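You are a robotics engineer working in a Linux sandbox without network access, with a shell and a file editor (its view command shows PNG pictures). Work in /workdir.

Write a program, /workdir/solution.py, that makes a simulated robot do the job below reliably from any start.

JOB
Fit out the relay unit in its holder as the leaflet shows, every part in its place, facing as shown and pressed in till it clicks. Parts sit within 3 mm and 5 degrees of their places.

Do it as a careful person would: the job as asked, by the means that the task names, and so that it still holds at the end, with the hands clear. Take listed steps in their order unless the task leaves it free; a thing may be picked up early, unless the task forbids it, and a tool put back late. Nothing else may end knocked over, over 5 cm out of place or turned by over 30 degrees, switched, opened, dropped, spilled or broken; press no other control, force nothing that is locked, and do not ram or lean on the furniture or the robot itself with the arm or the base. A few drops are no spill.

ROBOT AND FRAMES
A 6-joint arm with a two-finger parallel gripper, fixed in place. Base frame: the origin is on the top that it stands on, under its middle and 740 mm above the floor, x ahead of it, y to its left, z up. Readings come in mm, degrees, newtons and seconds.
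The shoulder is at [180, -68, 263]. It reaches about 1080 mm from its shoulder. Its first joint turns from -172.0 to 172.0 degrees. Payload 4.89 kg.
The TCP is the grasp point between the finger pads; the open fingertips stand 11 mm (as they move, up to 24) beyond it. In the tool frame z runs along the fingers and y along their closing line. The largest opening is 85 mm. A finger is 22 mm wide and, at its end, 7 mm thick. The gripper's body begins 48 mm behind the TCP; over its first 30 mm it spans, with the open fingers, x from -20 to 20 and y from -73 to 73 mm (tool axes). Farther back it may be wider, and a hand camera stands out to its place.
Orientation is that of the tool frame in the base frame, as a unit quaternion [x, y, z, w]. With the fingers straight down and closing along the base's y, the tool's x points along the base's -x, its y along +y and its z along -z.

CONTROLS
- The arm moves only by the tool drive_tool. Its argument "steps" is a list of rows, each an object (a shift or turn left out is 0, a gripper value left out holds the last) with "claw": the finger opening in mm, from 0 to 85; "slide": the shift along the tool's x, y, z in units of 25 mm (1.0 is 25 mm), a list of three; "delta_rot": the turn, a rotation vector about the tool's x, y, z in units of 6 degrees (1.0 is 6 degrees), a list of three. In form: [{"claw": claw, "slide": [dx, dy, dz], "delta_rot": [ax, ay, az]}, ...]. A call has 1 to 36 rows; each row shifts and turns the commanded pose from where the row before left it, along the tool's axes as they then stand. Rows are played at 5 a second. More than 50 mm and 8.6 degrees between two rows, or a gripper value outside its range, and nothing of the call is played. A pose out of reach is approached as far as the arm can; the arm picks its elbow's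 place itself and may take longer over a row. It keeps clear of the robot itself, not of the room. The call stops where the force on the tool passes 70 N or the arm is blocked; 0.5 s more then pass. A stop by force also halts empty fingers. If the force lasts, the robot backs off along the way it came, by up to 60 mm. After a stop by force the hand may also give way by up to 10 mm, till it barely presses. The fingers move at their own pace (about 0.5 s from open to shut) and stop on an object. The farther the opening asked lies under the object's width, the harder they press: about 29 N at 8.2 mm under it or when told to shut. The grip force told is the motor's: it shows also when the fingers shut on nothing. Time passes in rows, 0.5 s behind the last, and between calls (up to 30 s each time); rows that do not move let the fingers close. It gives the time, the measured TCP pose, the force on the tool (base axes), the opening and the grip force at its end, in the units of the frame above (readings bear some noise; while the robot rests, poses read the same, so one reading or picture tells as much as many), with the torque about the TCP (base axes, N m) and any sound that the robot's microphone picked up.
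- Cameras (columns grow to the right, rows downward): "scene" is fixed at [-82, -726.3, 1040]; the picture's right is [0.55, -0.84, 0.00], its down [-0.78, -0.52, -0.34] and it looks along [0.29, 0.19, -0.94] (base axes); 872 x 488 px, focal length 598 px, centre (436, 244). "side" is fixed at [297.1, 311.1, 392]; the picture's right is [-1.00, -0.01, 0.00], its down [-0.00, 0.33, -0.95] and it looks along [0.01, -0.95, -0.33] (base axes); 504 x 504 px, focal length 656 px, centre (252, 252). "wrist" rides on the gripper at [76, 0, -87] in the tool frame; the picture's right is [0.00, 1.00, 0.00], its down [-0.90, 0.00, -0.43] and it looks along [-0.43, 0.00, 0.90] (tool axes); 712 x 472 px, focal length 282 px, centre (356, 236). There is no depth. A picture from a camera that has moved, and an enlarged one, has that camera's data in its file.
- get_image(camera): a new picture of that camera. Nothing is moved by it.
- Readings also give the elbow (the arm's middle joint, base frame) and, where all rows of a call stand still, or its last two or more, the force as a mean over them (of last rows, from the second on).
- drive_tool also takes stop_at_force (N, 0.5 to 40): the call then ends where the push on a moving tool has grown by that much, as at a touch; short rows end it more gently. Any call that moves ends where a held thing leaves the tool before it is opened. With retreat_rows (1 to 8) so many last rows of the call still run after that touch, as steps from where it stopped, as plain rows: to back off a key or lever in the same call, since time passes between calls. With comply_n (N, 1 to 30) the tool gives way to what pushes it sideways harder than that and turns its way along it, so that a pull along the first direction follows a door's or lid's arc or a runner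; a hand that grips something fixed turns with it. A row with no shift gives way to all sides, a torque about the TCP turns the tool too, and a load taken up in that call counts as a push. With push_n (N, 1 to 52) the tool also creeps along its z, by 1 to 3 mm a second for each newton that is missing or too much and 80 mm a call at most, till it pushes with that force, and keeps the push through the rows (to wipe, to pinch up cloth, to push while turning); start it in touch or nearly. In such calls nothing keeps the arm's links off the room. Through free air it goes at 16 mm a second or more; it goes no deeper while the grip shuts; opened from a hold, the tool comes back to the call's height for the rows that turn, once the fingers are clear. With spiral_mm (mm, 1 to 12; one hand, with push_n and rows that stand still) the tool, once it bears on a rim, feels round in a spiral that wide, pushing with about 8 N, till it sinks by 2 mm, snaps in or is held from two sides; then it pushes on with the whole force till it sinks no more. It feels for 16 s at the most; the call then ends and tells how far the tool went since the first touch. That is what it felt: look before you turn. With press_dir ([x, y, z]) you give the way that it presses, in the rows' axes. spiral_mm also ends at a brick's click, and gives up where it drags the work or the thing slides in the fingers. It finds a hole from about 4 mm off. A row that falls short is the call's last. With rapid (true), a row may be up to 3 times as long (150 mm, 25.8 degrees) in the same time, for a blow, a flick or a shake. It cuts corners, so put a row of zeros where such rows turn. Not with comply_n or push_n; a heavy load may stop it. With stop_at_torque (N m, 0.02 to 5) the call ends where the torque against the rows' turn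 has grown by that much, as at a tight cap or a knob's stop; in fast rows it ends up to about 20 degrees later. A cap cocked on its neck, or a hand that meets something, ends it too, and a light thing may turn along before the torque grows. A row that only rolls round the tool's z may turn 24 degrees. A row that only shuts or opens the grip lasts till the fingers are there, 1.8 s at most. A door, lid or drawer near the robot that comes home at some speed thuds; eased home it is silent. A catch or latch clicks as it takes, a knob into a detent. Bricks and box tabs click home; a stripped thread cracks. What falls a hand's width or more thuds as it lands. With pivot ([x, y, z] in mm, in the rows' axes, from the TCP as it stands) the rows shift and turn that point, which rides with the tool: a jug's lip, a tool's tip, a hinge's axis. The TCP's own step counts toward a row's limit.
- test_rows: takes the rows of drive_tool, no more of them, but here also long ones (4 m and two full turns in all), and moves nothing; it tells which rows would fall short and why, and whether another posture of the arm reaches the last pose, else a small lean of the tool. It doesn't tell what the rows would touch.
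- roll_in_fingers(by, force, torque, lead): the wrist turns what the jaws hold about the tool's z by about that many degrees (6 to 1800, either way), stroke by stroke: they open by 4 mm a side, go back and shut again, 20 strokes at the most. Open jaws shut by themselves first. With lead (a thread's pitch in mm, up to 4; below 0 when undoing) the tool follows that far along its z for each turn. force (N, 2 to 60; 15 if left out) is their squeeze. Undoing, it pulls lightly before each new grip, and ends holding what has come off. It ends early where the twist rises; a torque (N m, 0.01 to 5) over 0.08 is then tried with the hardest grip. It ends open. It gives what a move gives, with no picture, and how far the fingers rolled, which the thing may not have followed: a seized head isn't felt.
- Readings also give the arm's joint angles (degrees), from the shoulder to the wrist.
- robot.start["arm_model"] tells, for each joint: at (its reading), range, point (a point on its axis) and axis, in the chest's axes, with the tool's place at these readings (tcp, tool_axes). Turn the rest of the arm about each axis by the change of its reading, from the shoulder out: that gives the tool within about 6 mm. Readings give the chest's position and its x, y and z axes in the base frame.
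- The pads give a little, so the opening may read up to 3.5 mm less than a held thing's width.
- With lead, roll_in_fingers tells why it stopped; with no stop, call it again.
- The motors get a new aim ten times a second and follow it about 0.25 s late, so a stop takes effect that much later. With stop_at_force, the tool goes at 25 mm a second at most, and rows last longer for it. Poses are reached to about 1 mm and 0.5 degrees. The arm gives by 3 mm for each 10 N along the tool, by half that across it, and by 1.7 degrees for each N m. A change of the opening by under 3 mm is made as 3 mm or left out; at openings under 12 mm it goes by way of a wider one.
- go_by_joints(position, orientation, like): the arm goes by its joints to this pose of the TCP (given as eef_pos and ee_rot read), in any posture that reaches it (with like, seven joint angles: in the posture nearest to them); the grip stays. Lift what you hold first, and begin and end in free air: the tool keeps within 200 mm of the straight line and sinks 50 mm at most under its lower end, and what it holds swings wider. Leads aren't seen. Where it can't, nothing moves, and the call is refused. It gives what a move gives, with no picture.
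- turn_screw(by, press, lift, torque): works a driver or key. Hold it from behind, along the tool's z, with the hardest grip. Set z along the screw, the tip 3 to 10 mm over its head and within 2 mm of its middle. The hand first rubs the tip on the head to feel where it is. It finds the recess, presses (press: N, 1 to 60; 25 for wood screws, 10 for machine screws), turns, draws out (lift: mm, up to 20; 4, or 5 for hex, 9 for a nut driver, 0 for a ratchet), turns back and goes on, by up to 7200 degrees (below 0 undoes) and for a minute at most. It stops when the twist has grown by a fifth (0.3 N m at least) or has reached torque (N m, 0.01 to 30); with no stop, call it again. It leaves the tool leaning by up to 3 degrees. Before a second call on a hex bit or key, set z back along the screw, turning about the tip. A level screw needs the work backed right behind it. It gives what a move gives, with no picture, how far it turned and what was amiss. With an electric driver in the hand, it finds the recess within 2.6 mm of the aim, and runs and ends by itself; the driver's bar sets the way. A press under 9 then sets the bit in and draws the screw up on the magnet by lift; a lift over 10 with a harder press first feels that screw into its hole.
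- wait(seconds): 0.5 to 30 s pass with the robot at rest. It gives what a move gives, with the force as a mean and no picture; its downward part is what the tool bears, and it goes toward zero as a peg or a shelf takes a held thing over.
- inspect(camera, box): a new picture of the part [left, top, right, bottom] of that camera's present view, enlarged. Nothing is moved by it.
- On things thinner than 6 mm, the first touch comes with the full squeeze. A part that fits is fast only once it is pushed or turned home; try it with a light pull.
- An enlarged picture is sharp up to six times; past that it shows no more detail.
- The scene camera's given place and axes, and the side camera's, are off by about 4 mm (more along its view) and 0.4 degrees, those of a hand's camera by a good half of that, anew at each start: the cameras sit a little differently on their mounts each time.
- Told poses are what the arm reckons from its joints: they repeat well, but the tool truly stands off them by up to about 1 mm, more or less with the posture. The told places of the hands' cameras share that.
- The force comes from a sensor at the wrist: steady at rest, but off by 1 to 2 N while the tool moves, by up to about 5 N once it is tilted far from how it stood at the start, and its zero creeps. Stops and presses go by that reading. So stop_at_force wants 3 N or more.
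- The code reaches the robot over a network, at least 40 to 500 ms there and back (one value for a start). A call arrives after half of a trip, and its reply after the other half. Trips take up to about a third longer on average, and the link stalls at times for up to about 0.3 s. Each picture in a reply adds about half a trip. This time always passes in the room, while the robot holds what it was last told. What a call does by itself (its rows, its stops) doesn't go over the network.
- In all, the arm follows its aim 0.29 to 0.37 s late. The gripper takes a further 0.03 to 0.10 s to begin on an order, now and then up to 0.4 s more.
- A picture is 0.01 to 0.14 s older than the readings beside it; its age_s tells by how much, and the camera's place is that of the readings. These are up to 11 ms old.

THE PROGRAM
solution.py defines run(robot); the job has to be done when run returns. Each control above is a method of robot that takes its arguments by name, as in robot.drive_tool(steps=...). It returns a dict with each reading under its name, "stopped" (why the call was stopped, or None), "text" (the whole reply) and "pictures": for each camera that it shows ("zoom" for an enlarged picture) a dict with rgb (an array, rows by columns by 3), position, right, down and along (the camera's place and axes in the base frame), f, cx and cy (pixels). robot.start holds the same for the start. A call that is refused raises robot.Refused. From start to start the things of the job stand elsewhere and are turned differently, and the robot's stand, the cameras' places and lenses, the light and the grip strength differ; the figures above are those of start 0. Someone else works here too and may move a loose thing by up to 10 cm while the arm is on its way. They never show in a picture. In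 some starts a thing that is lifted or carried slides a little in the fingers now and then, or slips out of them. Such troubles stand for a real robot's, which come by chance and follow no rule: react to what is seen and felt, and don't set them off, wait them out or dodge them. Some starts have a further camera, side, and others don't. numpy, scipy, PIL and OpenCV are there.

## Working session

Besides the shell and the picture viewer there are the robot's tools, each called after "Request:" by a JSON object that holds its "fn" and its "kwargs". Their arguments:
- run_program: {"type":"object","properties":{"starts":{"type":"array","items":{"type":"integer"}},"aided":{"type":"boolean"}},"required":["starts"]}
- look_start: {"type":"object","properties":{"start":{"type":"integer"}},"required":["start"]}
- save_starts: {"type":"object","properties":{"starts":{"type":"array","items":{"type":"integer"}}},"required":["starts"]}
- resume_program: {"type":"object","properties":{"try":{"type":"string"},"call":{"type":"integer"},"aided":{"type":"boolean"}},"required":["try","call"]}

Start 0 reads:
t: 0.0
eef_pos: [-207.3, -747.6, 259.8]
ee_rot: [-0.001, 1.0, 0.0, 0.0]
force: [0.0, 0.0, 0.0]
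wrist_torque: [0.0, 0.0, 0.0]
opening: 85.3
gripper_force: 0.1
joint angles: [-119.4, 44.2, 0.0, 55.5, 99.7, 90.0, -119.5]
elbow: [-78.9, -261.0, 568.1]
chest position: [0.0, 0.1, 263.1]
chest axes: [[1.0, 0.0004, 0.0], [-0.0004, 1.0, 0.0], [0.0, 0.0, 1.0]]
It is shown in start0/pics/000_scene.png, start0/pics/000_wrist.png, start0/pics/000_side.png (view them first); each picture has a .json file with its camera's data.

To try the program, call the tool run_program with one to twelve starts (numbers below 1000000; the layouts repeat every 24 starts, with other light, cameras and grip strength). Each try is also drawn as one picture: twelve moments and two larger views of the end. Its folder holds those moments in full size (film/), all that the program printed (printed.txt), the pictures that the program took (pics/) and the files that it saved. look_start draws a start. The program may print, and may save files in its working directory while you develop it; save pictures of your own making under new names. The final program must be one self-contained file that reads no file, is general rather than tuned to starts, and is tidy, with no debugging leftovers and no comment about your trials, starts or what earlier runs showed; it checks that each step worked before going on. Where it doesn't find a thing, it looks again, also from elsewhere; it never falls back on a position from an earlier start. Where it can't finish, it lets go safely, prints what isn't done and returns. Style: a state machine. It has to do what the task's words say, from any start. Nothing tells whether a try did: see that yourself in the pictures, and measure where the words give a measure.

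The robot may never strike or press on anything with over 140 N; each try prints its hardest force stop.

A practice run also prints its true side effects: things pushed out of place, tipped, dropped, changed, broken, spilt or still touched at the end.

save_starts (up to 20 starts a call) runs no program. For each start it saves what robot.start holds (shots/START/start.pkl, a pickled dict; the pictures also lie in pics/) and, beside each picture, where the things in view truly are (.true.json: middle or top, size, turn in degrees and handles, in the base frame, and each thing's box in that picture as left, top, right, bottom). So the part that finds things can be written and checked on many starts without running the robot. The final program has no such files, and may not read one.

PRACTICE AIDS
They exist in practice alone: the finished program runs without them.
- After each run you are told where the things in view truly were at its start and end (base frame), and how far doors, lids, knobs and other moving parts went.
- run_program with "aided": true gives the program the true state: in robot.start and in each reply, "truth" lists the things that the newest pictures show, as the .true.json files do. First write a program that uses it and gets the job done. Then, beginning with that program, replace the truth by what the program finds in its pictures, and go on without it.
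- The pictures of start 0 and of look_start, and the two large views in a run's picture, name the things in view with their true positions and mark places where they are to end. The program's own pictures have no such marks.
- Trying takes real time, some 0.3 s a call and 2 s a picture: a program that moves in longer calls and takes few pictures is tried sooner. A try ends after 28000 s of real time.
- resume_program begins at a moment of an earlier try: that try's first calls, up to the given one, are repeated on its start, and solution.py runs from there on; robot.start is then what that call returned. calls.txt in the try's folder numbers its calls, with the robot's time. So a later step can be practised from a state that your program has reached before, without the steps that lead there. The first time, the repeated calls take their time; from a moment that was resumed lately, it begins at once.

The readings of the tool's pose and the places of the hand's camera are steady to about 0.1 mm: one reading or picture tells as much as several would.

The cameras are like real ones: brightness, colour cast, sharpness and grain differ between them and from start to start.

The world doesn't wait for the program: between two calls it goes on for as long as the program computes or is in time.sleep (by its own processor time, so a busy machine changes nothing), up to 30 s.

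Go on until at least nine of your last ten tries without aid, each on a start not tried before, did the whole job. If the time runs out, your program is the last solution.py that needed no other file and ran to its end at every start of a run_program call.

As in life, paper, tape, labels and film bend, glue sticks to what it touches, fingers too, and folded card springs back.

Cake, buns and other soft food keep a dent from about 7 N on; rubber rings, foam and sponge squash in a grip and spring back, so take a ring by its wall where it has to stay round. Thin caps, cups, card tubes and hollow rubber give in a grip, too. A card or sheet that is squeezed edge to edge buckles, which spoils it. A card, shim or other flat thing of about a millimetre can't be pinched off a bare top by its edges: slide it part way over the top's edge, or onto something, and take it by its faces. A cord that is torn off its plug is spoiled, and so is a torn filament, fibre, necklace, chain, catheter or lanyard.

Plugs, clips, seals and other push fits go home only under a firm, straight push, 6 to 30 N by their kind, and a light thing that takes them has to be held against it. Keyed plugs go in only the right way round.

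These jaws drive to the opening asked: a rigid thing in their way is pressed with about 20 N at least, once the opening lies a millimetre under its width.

```bash
cd /workdir; ls -laR . | head -50; for f in start0/pics/*.json; do echo $f; cat $f; echo; done; nproc; free -g; python3 -c "import cv2, numpy, scipy; print(cv2.__version__, numpy.__version__, scipy.__version__)"
```

```text
.:
total 16
drwxr-xr-x  4 agent agent 4096 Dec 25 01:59 .
drwxr-xr-x 22 root  root  4096 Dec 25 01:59 ..
drwxr-xr-x  2 agent agent 4096 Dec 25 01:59 pics
drwxr-xr-x  3 agent agent 4096 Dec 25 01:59 start0

./pics:
total 8
drwxr-xr-x 2 agent agent 4096 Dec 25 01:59 .
drwxr-xr-x 4 agent agent 4096 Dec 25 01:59 ..

./start0:
total 12
drwxr-xr-x 3 agent agent 4096 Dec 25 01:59 .
drwxr-xr-x 4 agent agent 4096 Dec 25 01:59 ..
drwxr-xr-x 2 agent agent 4096 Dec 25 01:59 pics

./start0/pics:
total 1428
drwxr-xr-x 2 agent agent   4096 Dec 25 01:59 .
drwxr-xr-x 3 agent agent   4096 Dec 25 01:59 ..
-rw-r--r-- 1 agent agent    196 Jan  1  1970 000_scene.json
-rw-r--r-- 1 agent agent 656345 Jan  1  1970 000_scene.png
-rw-r--r-- 1 agent agent    194 Jan  1  1970 000_side.json
-rw-r--r-- 1 agent agent 351785 Jan  1  1970 000_side.png
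-rw-r--r-- 1 agent agent    194 Jan  1  1970 000_wrist.json
-rw-r--r-- 1 agent agent 426192 Jan  1  1970 000_wrist.png
start0/pics/000_scene.json
{"position": [-82.0, -726.3, 1040.0], "right": [0.5489, -0.8359, 0.0], "down": [-0.7848, -0.5153, -0.3444], "along": [0.2879, 0.189, -0.9388], "f": 597.5, "cx": 436.0, "cy": 244.0, "age_s": 0.065}
start0/pics/000_side.json
{"position": [297.1, 311.1, 392.0], "right": [-0.9999, -0.012, 0.0], "down": [-0.0039, 0.3258, -0.9454], "along": [0.0114, -0.9454, -0.3258], "f": 656.0, "cx": 252.0, "cy": 252.0, "age_s": 0.12}
start0/pics/000_wrist.json
{"position": [-282.8, -748.6, 346.8], "right": [-0.0009, 1.0, 0.0009], "down": [0.9026, 0.0003, 0.4305], "along": [0.4305, 0.0013, -0.9026], "f": 282.2, "cx": 356.0, "cy": 236.0, "age_s": 0.031}
2
               total        used        free      shared  buff/cache   available
Mem:               3           0           3           0           0           3
Swap:              0           0           0
4.12.0 2.3.5 1.16.1
```

View /workdir/start0/pics/000_scene.png

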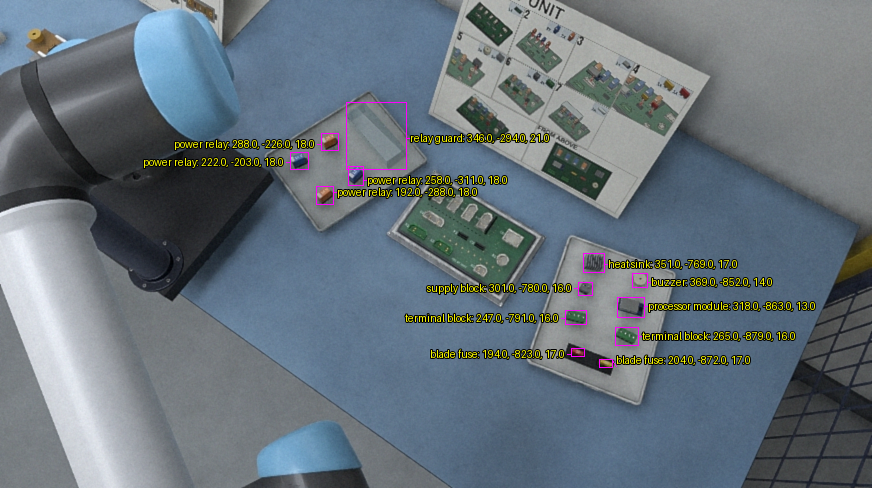

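View /workdir/start0/pics/000_wrist.png

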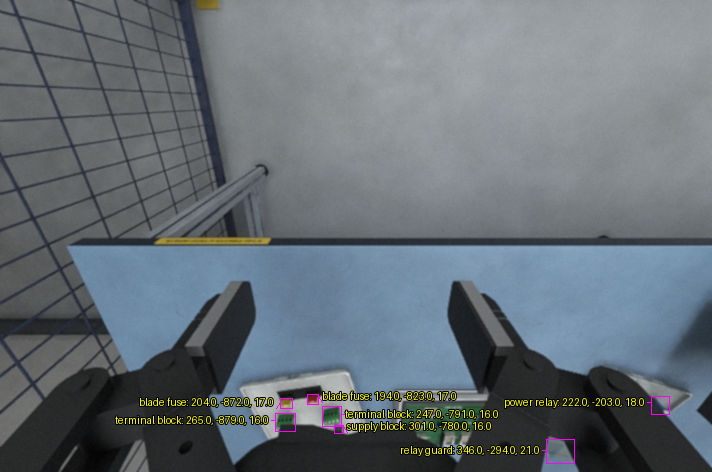

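View /workdir/start0/pics/000_side.png

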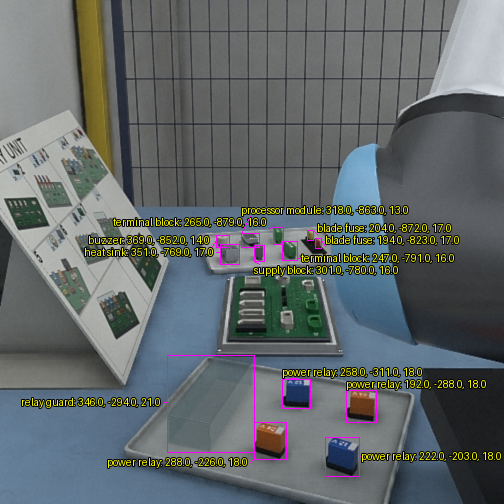

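Request:
{"fn": "save_starts", "kwargs": {"starts": [0,1,2,3,4,5,6,7,8,9,10,11]}}

```text
shots/0: start.pkl, pics/000_scene.true.json, pics/000_wrist.true.json, pics/000_side.true.json
shots/1: start.pkl, pics/000_scene.true.json, pics/000_wrist.true.json, pics/000_side.true.json
shots/2: start.pkl, pics/000_scene.true.json, pics/000_wrist.true.json, pics/000_side.true.json
shots/3: start.pkl, pics/000_scene.true.json, pics/000_wrist.true.json, pics/000_side.true.json
shots/4: start.pkl, pics/000_scene.true.json, pics/000_wrist.true.json, pics/000_side.true.json
shots/5: start.pkl, pics/000_scene.true.json, pics/000_wrist.true.json, pics/000_side.true.json
shots/6: start.pkl, pics/000_scene.true.json, pics/000_wrist.true.json, pics/000_side.true.json
shots/7: start.pkl, pics/000_scene.true.json, pics/000_wrist.true.json, pics/000_side.true.json
shots/8: start.pkl, pics/000_scene.true.json, pics/000_wrist.true.json, pics/000_side.true.json
shots/9: start.pkl, pics/000_scene.true.json, pics/000_wrist.true.json, pics/000_side.true.json
shots/10: start.pkl, pics/000_scene.true.json, pics/000_wrist.true.json, pics/000_side.true.json
shots/11: start.pkl, pics/000_scene.true.json, pics/000_wrist.true.json, pics/000_side.true.json
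```

Request:
{"fn": "save_starts", "kwargs": {"starts": [12,13,14,15,16,17,18,19,20,21,22,23]}}

```text
shots/12: start.pkl, pics/000_scene.true.json, pics/000_wrist.true.json, pics/000_side.true.json
shots/13: start.pkl, pics/000_scene.true.json, pics/000_wrist.true.json, pics/000_side.true.json
shots/14: start.pkl, pics/000_scene.true.json, pics/000_wrist.true.json, pics/000_side.true.json
shots/15: start.pkl, pics/000_scene.true.json, pics/000_wrist.true.json, pics/000_side.true.json
shots/16: start.pkl, pics/000_scene.true.json, pics/000_wrist.true.json, pics/000_side.true.json
shots/17: start.pkl, pics/000_scene.true.json, pics/000_wrist.true.json, pics/000_side.true.json
shots/18: start.pkl, pics/000_scene.true.json, pics/000_wrist.true.json, pics/000_side.true.json
shots/19: start.pkl, pics/000_scene.true.json, pics/000_wrist.true.json, pics/000_side.true.json
shots/20: start.pkl, pics/000_scene.true.json, pics/000_wrist.true.json, pics/000_side.true.json
shots/21: start.pkl, pics/000_scene.true.json, pics/000_wrist.true.json, pics/000_side.true.json
shots/22: start.pkl, pics/000_scene.true.json, pics/000_wrist.true.json, pics/000_side.true.json
shots/23: start.pkl, pics/000_scene.true.json, pics/000_wrist.true.json, pics/000_side.true.json
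```

```bash
cd /workdir; ls -R shots/0; cat shots/0/pics/000_scene.true.json; echo; python3 -c "
import pickle
d=pickle.load(open('shots/0/start.pkl','rb'))
for k,v in d.items():
    if k=='pictures':
        for c,p in v.items(): print(c,{a:(b if a!='rgb' else b.shape) for a,b in p.items()})
    else: print(k,v)
"
```

```text
shots/0:
pics
start.pkl

shots/0/pics:
000_scene.json
000_scene.png
000_scene.true.json
000_side.json
000_side.png
000_side.true.json
000_wrist.json
000_wrist.png
000_wrist.true.json
{"time_s": 0.0, "things": [{"name": "power relay", "centre": [192.0, -288.0, 18.0], "size": [13.0, 29.0, 27.0], "yaw": -104.0, "tilt": 0, "foot_top_z": [4.0, 31.0], "box": [316, 186, 333, 204]}, {"name": "power relay", "centre": [222.0, -203.0, 18.0], "size": [13.0, 29.0, 27.0], "yaw": -120.0, "tilt": 0, "foot_top_z": [4.0, 31.0], "box": [290, 152, 308, 169]}, {"name": "power relay", "centre": [258.0, -311.0, 18.0], "size": [13.0, 29.0, 27.0], "yaw": -96.0, "tilt": 0, "foot_top_z": [4.0, 31.0], "box": [348, 166, 363, 185]}, {"name": "power relay", "centre": [288.0, -226.0, 18.0], "size": [13.0, 29.0, 27.0], "yaw": -115.0, "tilt": 0, "foot_top_z": [4.0, 31.0], "box": [321, 133, 338, 150]}, {"name": "blade fuse", "centre": [194.0, -823.0, 17.0], "size": [19.0, 5.0, 19.0], "yaw": -78.0, "tilt": 0, "foot_top_z": [7.0, 26.0], "box": [571, 348, 584, 356]}, {"name": "blade fuse", "centre": [204.0, -872.0, 17.0], "size": [19.0, 5.0, 19.0], "yaw": -78.0, "tilt": 0, "foot_top_z": [7.0, 26.0], "box": [599, 359, 612, 367]}, {"name": "terminal block", "centre": [247.0, -791.0, 16.0], "size": [31.0, 15.0, 24.0], "yaw": -70.0, "tilt": 0, "foot_top_z": [4.0, 28.0], "box": [565, 310, 586, 324]}, {"name": "terminal block", "centre": [265.0, -879.0, 16.0], "size": [31.0, 15.0, 24.0], "yaw":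 -84.0, "tilt": 0, "foot_top_z": [4.0, 28.0], "box": [615, 327, 638, 345]}, {"name": "supply block", "centre": [301.0, -780.0, 16.0], "size": [17.0, 15.0, 24.0], "yaw": -86.0, "tilt": 0, "foot_top_z": [4.0, 28.0], "box": [578, 282, 592, 295]}, {"name": "processor module", "centre": [318.0, -863.0, 13.0], "size": [44.0, 24.0, 18.0], "yaw": -73.0, "tilt": 0, "foot_top_z": [4.0, 22.0], "box": [617, 297, 644, 317]}, {"name": "heat sink", "centre": [351.0, -769.0, 17.0], "size": [30.0, 24.0, 26.0], "yaw": -66.0, "tilt": 0, "foot_top_z": [4.0, 30.0], "box": [583, 253, 604, 272]}, {"name": "buzzer", "centre": [369.0, -852.0, 14.0], "size": [23.0, 23.0, 19.0], "yaw": -78.0, "tilt": 0, "foot_top_z": [4.0, 23.0], "box": [632, 273, 647, 287]}, {"name": "relay guard", "centre": [346.0, -294.0, 21.0], "size": [132.0, 45.0, 33.0], "yaw": -108.0, "tilt": 0, "foot_top_z": [4.0, 37.0], "box": [346, 102, 406, 169]}]}
stopped None
text t: 0.0
eef_pos: [-207.3, -747.6, 259.8]
ee_rot: [-0.001, 1.0, 0.0, 0.0]
force: [0.0, 0.0, 0.0]
wrist_torque: [0.0, 0.0, 0.0]
opening: 85.3
gripper_force: 0.1
joint angles: [-119.4, 44.2, 0.0, 55.5, 99.7, 90.0, -119.5]
elbow: [-78.9, -261.0, 568.1]
chest position: [0.0, 0.1, 263.1]
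chest axes: [[1.0, 0.0004, 0.0], [-0.0004, 1.0, 0.0], [0.0, 0.0, 1.0]]
t 0.0
eef_pos [-207.3, -747.6, 259.8]
ee_rot [-0.001, 1.0, 0.0, 0.0]
force [0.0, 0.0, 0.0]
wrist_torque [0.0, 0.0, 0.0]
opening 85.3
gripper_force 0.1
joint angles [-119.4, 44.2, 0.0, 55.5, 99.7, 90.0, -119.5]
elbow [-78.9, -261.0, 568.1]
chest position [0.0, 0.1, 263.1]
chest axes [[1.0, 0.0004, 0.0], [-0.0004, 1.0, 0.0], [0.0, 0.0, 1.0]]
scene {'position': array([ -82. , -726.3, 1040. ]), 'right': array([ 0.5489, -0.8359,  0.    ]), 'down': array([-0.7848, -0.5153, -0.3444]), 'along': array([ 0.2879,  0.189 , -0.9388]), 'f': 597.5, 'cx': 436.0, 'cy': 244.0, 'age_s': 0.065, 'rgb': (488, 872, 3)}
wrist {'position': array([-282.8, -748.6,  346.8]), 'right': array([-9.e-04,  1.e+00,  9.e-04]), 'down': array([9.026e-01, 3.000e-04, 4.305e-01]), 'along': array([ 0.4305,  0.0013, -0.9026]), 'f': 282.2, 'cx': 356.0, 'cy': 236.0, 'age_s': 0.031, 'rgb': (472, 712, 3)}
side {'position': array([297.1, 311.1, 392. ]), 'right': array([-0.9999, -0.012 ,  0.    ]), 'down': array([-0.0039,  0.3258, -0.9454]), 'along': array([ 0.0114, -0.9454, -0.3258]), 'f': 656.0, 'cx': 252.0, 'cy': 252.0, 'age_s': 0.12, 'rgb': (504, 504, 3)}
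arm_model {'at': [-119.41, 44.16, 0.0, 55.54, 99.74, 90.02, -119.47], 'range': [[-170.0, 170.0], [-95.0, 112.0], [0.0, 0.0], [2.0, 164.0], [-66.0, 273.0], [-170.0, 170.0], [-175.0, 175.0]], 'point': [[60.0, 0.0, 0.0], [180.2, -67.8, 0.0], [180.2, -67.8, 0.0], [-79.3, -261.4, 304.9], [-269.1, -598.0, 238.9], [-158.4, -660.3, 238.9], [-207.6, -747.5, 138.9]], 'axis': [[0.0, 0.0, 1.0], [0.8711, -0.4911, 0.0], [0.0, 0.0, 0.0], [0.8711, -0.4911, 0.0], [-0.8711, 0.4911, 0.0], [0.4911, 0.8711, -0.0007], [-0.0007, -0.0004, -1.0]], 'slides': [False, False, False, False, False, False, False], 'tcp': [-207.7, -747.5, -3.1], 'tool_axes': [[-1.0, -0.001, 0.0007], [-0.001, 1.0, -0.0004], [-0.0007, -0.0004, -1.0]]}
```

```bash
cd /workdir; mkdir -p v; python3 -c "
import pickle, numpy as np, cv2
for g in range(4):
    ims=[]
    for s in range(g*6,g*6+6):
        d=pickle.load(open(f'shots/{s}/start.pkl','rb'))
        p=d['pictures']
        print(s,d['eef_pos'],d['ee_rot'],d['joint angles'],d['chest position'],{c:(q['rgb'].shape,q['f'],list(q['position'].round())) for c,q in p.items()})
        im=cv2.resize(p['scene']['rgb'],(872,488)).copy()
        cv2.putText(im,str(s),(10,30),0,1,(255,255,0),2)
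        ims.append(im)
    M=np.vstack([np.hstack(ims[i:i+2]) for i in (0,2,4)])
    cv2.imwrite(f'v/m{g}.png',M[:,:,::-1])
" | sed 's/np.float64//g'
```

```text
0 [-207.3, -747.6, 259.8] [-0.001, 1.0, 0.0, 0.0] [-119.4, 44.2, 0.0, 55.5, 99.7, 90.0, -119.5] [0.0, 0.1, 263.1] {'scene': ((488, 872, 3), 597.5, [(-82.0), (-726.0), (1040.0)]), 'wrist': ((472, 712, 3), 282.2, [(-283.0), (-749.0), (347.0)]), 'side': ((504, 504, 3), 656.0, [(297.0), (311.0), (392.0)])}
1 [-37.7, -526.3, 246.3] [0.0, 1.0, 0.0, 0.0] [-115.0, 10.5, 0.0, 109.0, 119.4, 90.0, -115.0] [0.1, 0.1, 262.9] {'scene': ((488, 872, 3), 670.4, [(-54.0), (-471.0), (1030.0)]), 'wrist': ((472, 712, 3), 282.2, [(-112.0), (-527.0), (333.0)]), 'side': ((504, 504, 3), 433.9, [(-499.0), (-1105.0), (313.0)])}
2 [253.8, -538.3, 328.8] [0.0, 1.0, 0.0, 0.0] [-83.8, 10.9, 0.0, 95.4, 106.2, 90.0, -83.8] [0.0, 0.2, 263.1] {'scene': ((488, 872, 3), 568.1, [(34.0), (-775.0), (1016.0)]), 'wrist': ((472, 712, 3), 282.2, [(179.0), (-539.0), (416.0)]), 'side': ((504, 504, 3), 692.4, [(531.0), (228.0), (324.0)])}
3 [237.1, -462.0, 265.9] [0.0, 1.0, 0.0, 0.0] [-84.7, 3.8, 0.0, 113.4, 117.2, 90.0, -84.7] [0.2, 0.1, 262.9] {'scene': ((488, 872, 3), 537.0, [(23.0), (-686.0), (1028.0)]), 'wrist': ((472, 712, 3), 282.2, [(163.0), (-462.0), (353.0)]), 'side': ((504, 504, 3), 539.0, [(575.0), (203.0), (463.0)])}
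4 [180.4, -498.7, 245.1] [0.0, 1.0, 0.0, 0.0] [-91.6, 7.6, 0.0, 112.6, 120.2, 90.0, -91.5] [-0.0, 0.1, 262.9] {'scene': ((488, 872, 3), 536.4, [(450.0), (-626.0), (989.0)]), 'wrist': ((472, 712, 3), 282.2, [(106.0), (-498.0), (332.0)]), 'side': ((504, 504, 3), 463.9, [(-188.0), (-992.0), (791.0)])}
5 [141.0, -528.8, 345.7] [0.0, 1.0, 0.0, 0.0] [-95.8, 5.2, 0.0, 99.4, 104.6, 90.0, -95.8] [-0.1, -0.0, 263.1] {'scene': ((488, 872, 3), 640.6, [(361.0), (-685.0), (1055.0)]), 'wrist': ((472, 712, 3), 282.2, [(64.0), (-529.0), (432.0)]), 'side': ((504, 504, 3), 692.4, [(-399.0), (276.0), (875.0)])}
6 [162.9, -529.7, 278.7] [-0.001, 1.0, 0.001, 0.0] [-93.4, 8.9, 0.0, 105.4, 114.3, 90.0, -93.4] [-0.0, -0.1, 263.0] {'scene': ((488, 872, 3), 622.4, [(-35.0), (-731.0), (1018.0)]), 'wrist': ((472, 712, 3), 282.2, [(87.0), (-529.0), (366.0)]), 'side': ((504, 504, 3), 692.4, [(423.0), (590.0), (552.0)])}
7 [445.8, -186.4, 266.4] [0.0, 1.0, -0.002, -0.001] [-44.0, -5.7, 0.0, 122.7, 117.0, 90.2, -44.0] [-0.0, 0.0, 263.0] {'scene': ((488, 872, 3), 526.1, [(264.0), (-583.0), (1082.0)]), 'wrist': ((472, 712, 3), 282.2, [(370.0), (-187.0), (353.0)]), 'side': ((504, 504, 3), 580.7, [(-364.0), (135.0), (370.0)])}
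8 [-42.0, -558.8, 275.1] [0.0, 1.0, 0.0, 0.0] [-114.0, 12.8, 0.0, 101.3, 114.1, 90.0, -114.0] [0.2, 0.0, 262.9] {'scene': ((488, 872, 3), 596.4, [(11.0), (-563.0), (1002.0)]), 'wrist': ((472, 712, 3), 282.2, [(-118.0), (-558.0), (362.0)]), 'side': ((504, 504, 3), 632.6, [(414.0), (232.0), (384.0)])}
9 [181.4, -507.4, 273.7] [0.0, 1.0, 0.0, 0.0] [-91.4, 6.8, 0.0, 108.7, 115.6, 90.0, -91.4] [-0.2, 0.1, 262.8] {'scene': ((488, 872, 3), 670.4, [(480.0), (-584.0), (1035.0)]), 'wrist': ((472, 712, 3), 282.2, [(105.0), (-506.0), (361.0)]), 'side': ((504, 504, 3), 644.1, [(-109.0), (-838.0), (1367.0)])}
10 [-38.3, -559.1, 316.8] [0.0, 1.0, 0.0, 0.0] [-113.6, 10.8, 0.0, 97.3, 108.1, 90.0, -113.6] [-0.1, 0.0, 263.1] {'scene': ((488, 872, 3), 567.3, [(-98.0), (-737.0), (991.0)]), 'wrist': ((472, 712, 3), 282.2, [(-114.0), (-558.0), (403.0)]), 'side': ((504, 504, 3), 600.0, [(469.0), (201.0), (519.0)])}
11 [119.9, -568.9, 278.6] [0.0, 1.0, -0.001, 0.0] [-97.5, 13.1, 0.0, 100.4, 113.6, 90.0, -97.5] [-0.0, 0.2, 263.1] {'scene': ((488, 872, 3), 552.9, [(300.0), (-534.0), (1039.0)]), 'wrist': ((472, 712, 3), 282.2, [(44.0), (-567.0), (365.0)]), 'side': ((504, 504, 3), 692.4, [(-604.0), (230.0), (490.0)])}
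12 [411.8, 303.4, 347.0] [0.001, 1.0, 0.0, -0.001] [24.0, -4.7, 0.0, 109.0, 104.3, 90.0, 24.0] [0.0, -0.1, 262.9] {'scene': ((488, 872, 3), 534.1, [(682.0), (2.0), (1022.0)]), 'wrist': ((472, 712, 3), 282.2, [(335.0), (304.0), (434.0)]), 'side': ((504, 504, 3), 629.4, [(-248.0), (464.0), (379.0)])}
13 [415.8, -278.9, 336.5] [0.0, 1.0, 0.0, 0.0] [-55.3, -6.2, 0.0, 112.0, 105.9, 90.0, -55.3] [0.1, -0.0, 263.1] {'scene': ((488, 872, 3), 557.3, [(-173.0), (-659.0), (1000.0)]), 'wrist': ((472, 712, 3), 282.2, [(342.0), (-278.0), (423.0)]), 'side': ((504, 504, 3), 692.4, [(476.0), (484.0), (683.0)])}
14 [324.0, -381.3, 265.1] [-0.001, 1.0, 0.0, 0.0] [-72.1, -0.5, 0.0, 118.0, 117.5, 90.1, -72.1] [-0.1, 0.1, 263.1] {'scene': ((488, 872, 3), 611.0, [(-3.0), (-625.0), (1079.0)]), 'wrist': ((472, 712, 3), 282.2, [(248.0), (-381.0), (352.0)]), 'side': ((504, 504, 3), 490.8, [(-412.0), (-142.0), (707.0)])}
15 [374.2, -231.5, 337.7] [-0.003, 1.0, 0.0, -0.002] [-56.4, -15.6, 0.0, 119.2, 103.5, 90.2, -56.7] [-0.0, 0.1, 262.9] {'scene': ((488, 872, 3), 519.1, [(-88.0), (-411.0), (972.0)]), 'wrist': ((472, 712, 3), 282.2, [(298.0), (-233.0), (425.0)]), 'side': ((504, 504, 3), 547.4, [(286.0), (248.0), (468.0)])}
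16 [21.4, -577.1, 314.3] [0.0, 1.0, 0.0, 0.0] [-107.2, 12.3, 0.0, 95.9, 108.1, 90.0, -107.2] [0.1, 0.1, 262.9] {'scene': ((488, 872, 3), 670.4, [(-6.0), (-511.0), (1026.0)]), 'wrist': ((472, 712, 3), 282.2, [(-54.0), (-578.0), (401.0)]), 'side': ((504, 504, 3), 681.6, [(429.0), (261.0), (318.0)])}
17 [-192.0, -752.1, 244.5] [-0.001, 1.0, -0.001, 0.0] [-118.3, 44.5, 0.0, 57.3, 101.8, 90.0, -118.3] [0.1, 0.1, 263.2] {'scene': ((488, 872, 3), 643.8, [(20.0), (-557.0), (1084.0)]), 'wrist': ((472, 712, 3), 282.2, [(-268.0), (-753.0), (331.0)]), 'side': ((504, 504, 3), 647.3, [(578.0), (185.0), (352.0)])}
18 [429.2, -406.3, 280.5] [-0.001, 1.0, 0.0, 0.0] [-61.9, 10.0, 0.0, 103.9, 114.0, 90.0, -61.9] [0.1, -0.2, 262.9] {'scene': ((488, 872, 3), 560.6, [(-88.0), (-399.0), (991.0)]), 'wrist': ((472, 712, 3), 282.2, [(355.0), (-406.0), (367.0)]), 'side': ((504, 504, 3), 623.7, [(318.0), (238.0), (470.0)])}
19 [-134.4, -763.8, 332.8] [0.0, 1.0, 0.0, 0.0] [-114.1, 42.1, 0.0, 48.4, 90.5, 90.0, -114.1] [0.2, 0.1, 262.9] {'scene': ((488, 872, 3), 575.1, [(-86.0), (-609.0), (1008.0)]), 'wrist': ((472, 712, 3), 282.2, [(-209.0), (-764.0), (420.0)]), 'side': ((504, 504, 3), 564.6, [(472.0), (180.0), (529.0)])}
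20 [-268.7, -727.8, 433.3] [-0.001, 1.0, 0.0, 0.0] [-124.0, 48.3, 0.0, 22.5, 70.8, 90.0, -124.0] [0.1, -0.1, 262.9] {'scene': ((488, 872, 3), 624.7, [(-96.0), (-667.0), (1112.0)]), 'wrist': ((472, 712, 3), 282.2, [(-343.0), (-727.0), (520.0)]), 'side': ((504, 504, 3), 643.5, [(452.0), (254.0), (389.0)])}
21 [578.5, -180.4, 301.1] [-0.001, 1.0, 0.0, 0.0] [-33.3, 8.9, 0.0, 102.0, 110.9, 90.0, -33.4] [0.2, -0.1, 263.2] {'scene': ((488, 872, 3), 594.2, [(-37.0), (-530.0), (1103.0)]), 'wrist': ((472, 712, 3), 282.2, [(502.0), (-181.0), (388.0)]), 'side': ((504, 504, 3), 526.9, [(323.0), (390.0), (348.0)])}
22 [346.5, -314.6, 300.5] [-0.001, 1.0, 0.0, 0.0] [-66.1, -8.4, 0.0, 119.5, 111.1, 90.0, -66.1] [0.1, -0.0, 262.9] {'scene': ((488, 872, 3), 483.8, [(48.0), (-807.0), (1010.0)]), 'wrist': ((472, 712, 3), 282.2, [(270.0), (-315.0), (387.0)]), 'side': ((504, 504, 3), 692.4, [(540.0), (550.0), (554.0)])}
23 [413.6, -368.9, 338.7] [-0.001, 1.0, 0.0, 0.0] [-61.4, 2.2, 0.0, 103.7, 105.9, 90.0, -61.6] [0.1, -0.0, 263.0] {'scene': ((488, 872, 3), 604.6, [(-16.0), (-603.0), (1044.0)]), 'wrist': ((472, 712, 3), 282.2, [(338.0), (-370.0), (426.0)]), 'side': ((504, 504, 3), 536.3, [(500.0), (192.0), (473.0)])}
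```

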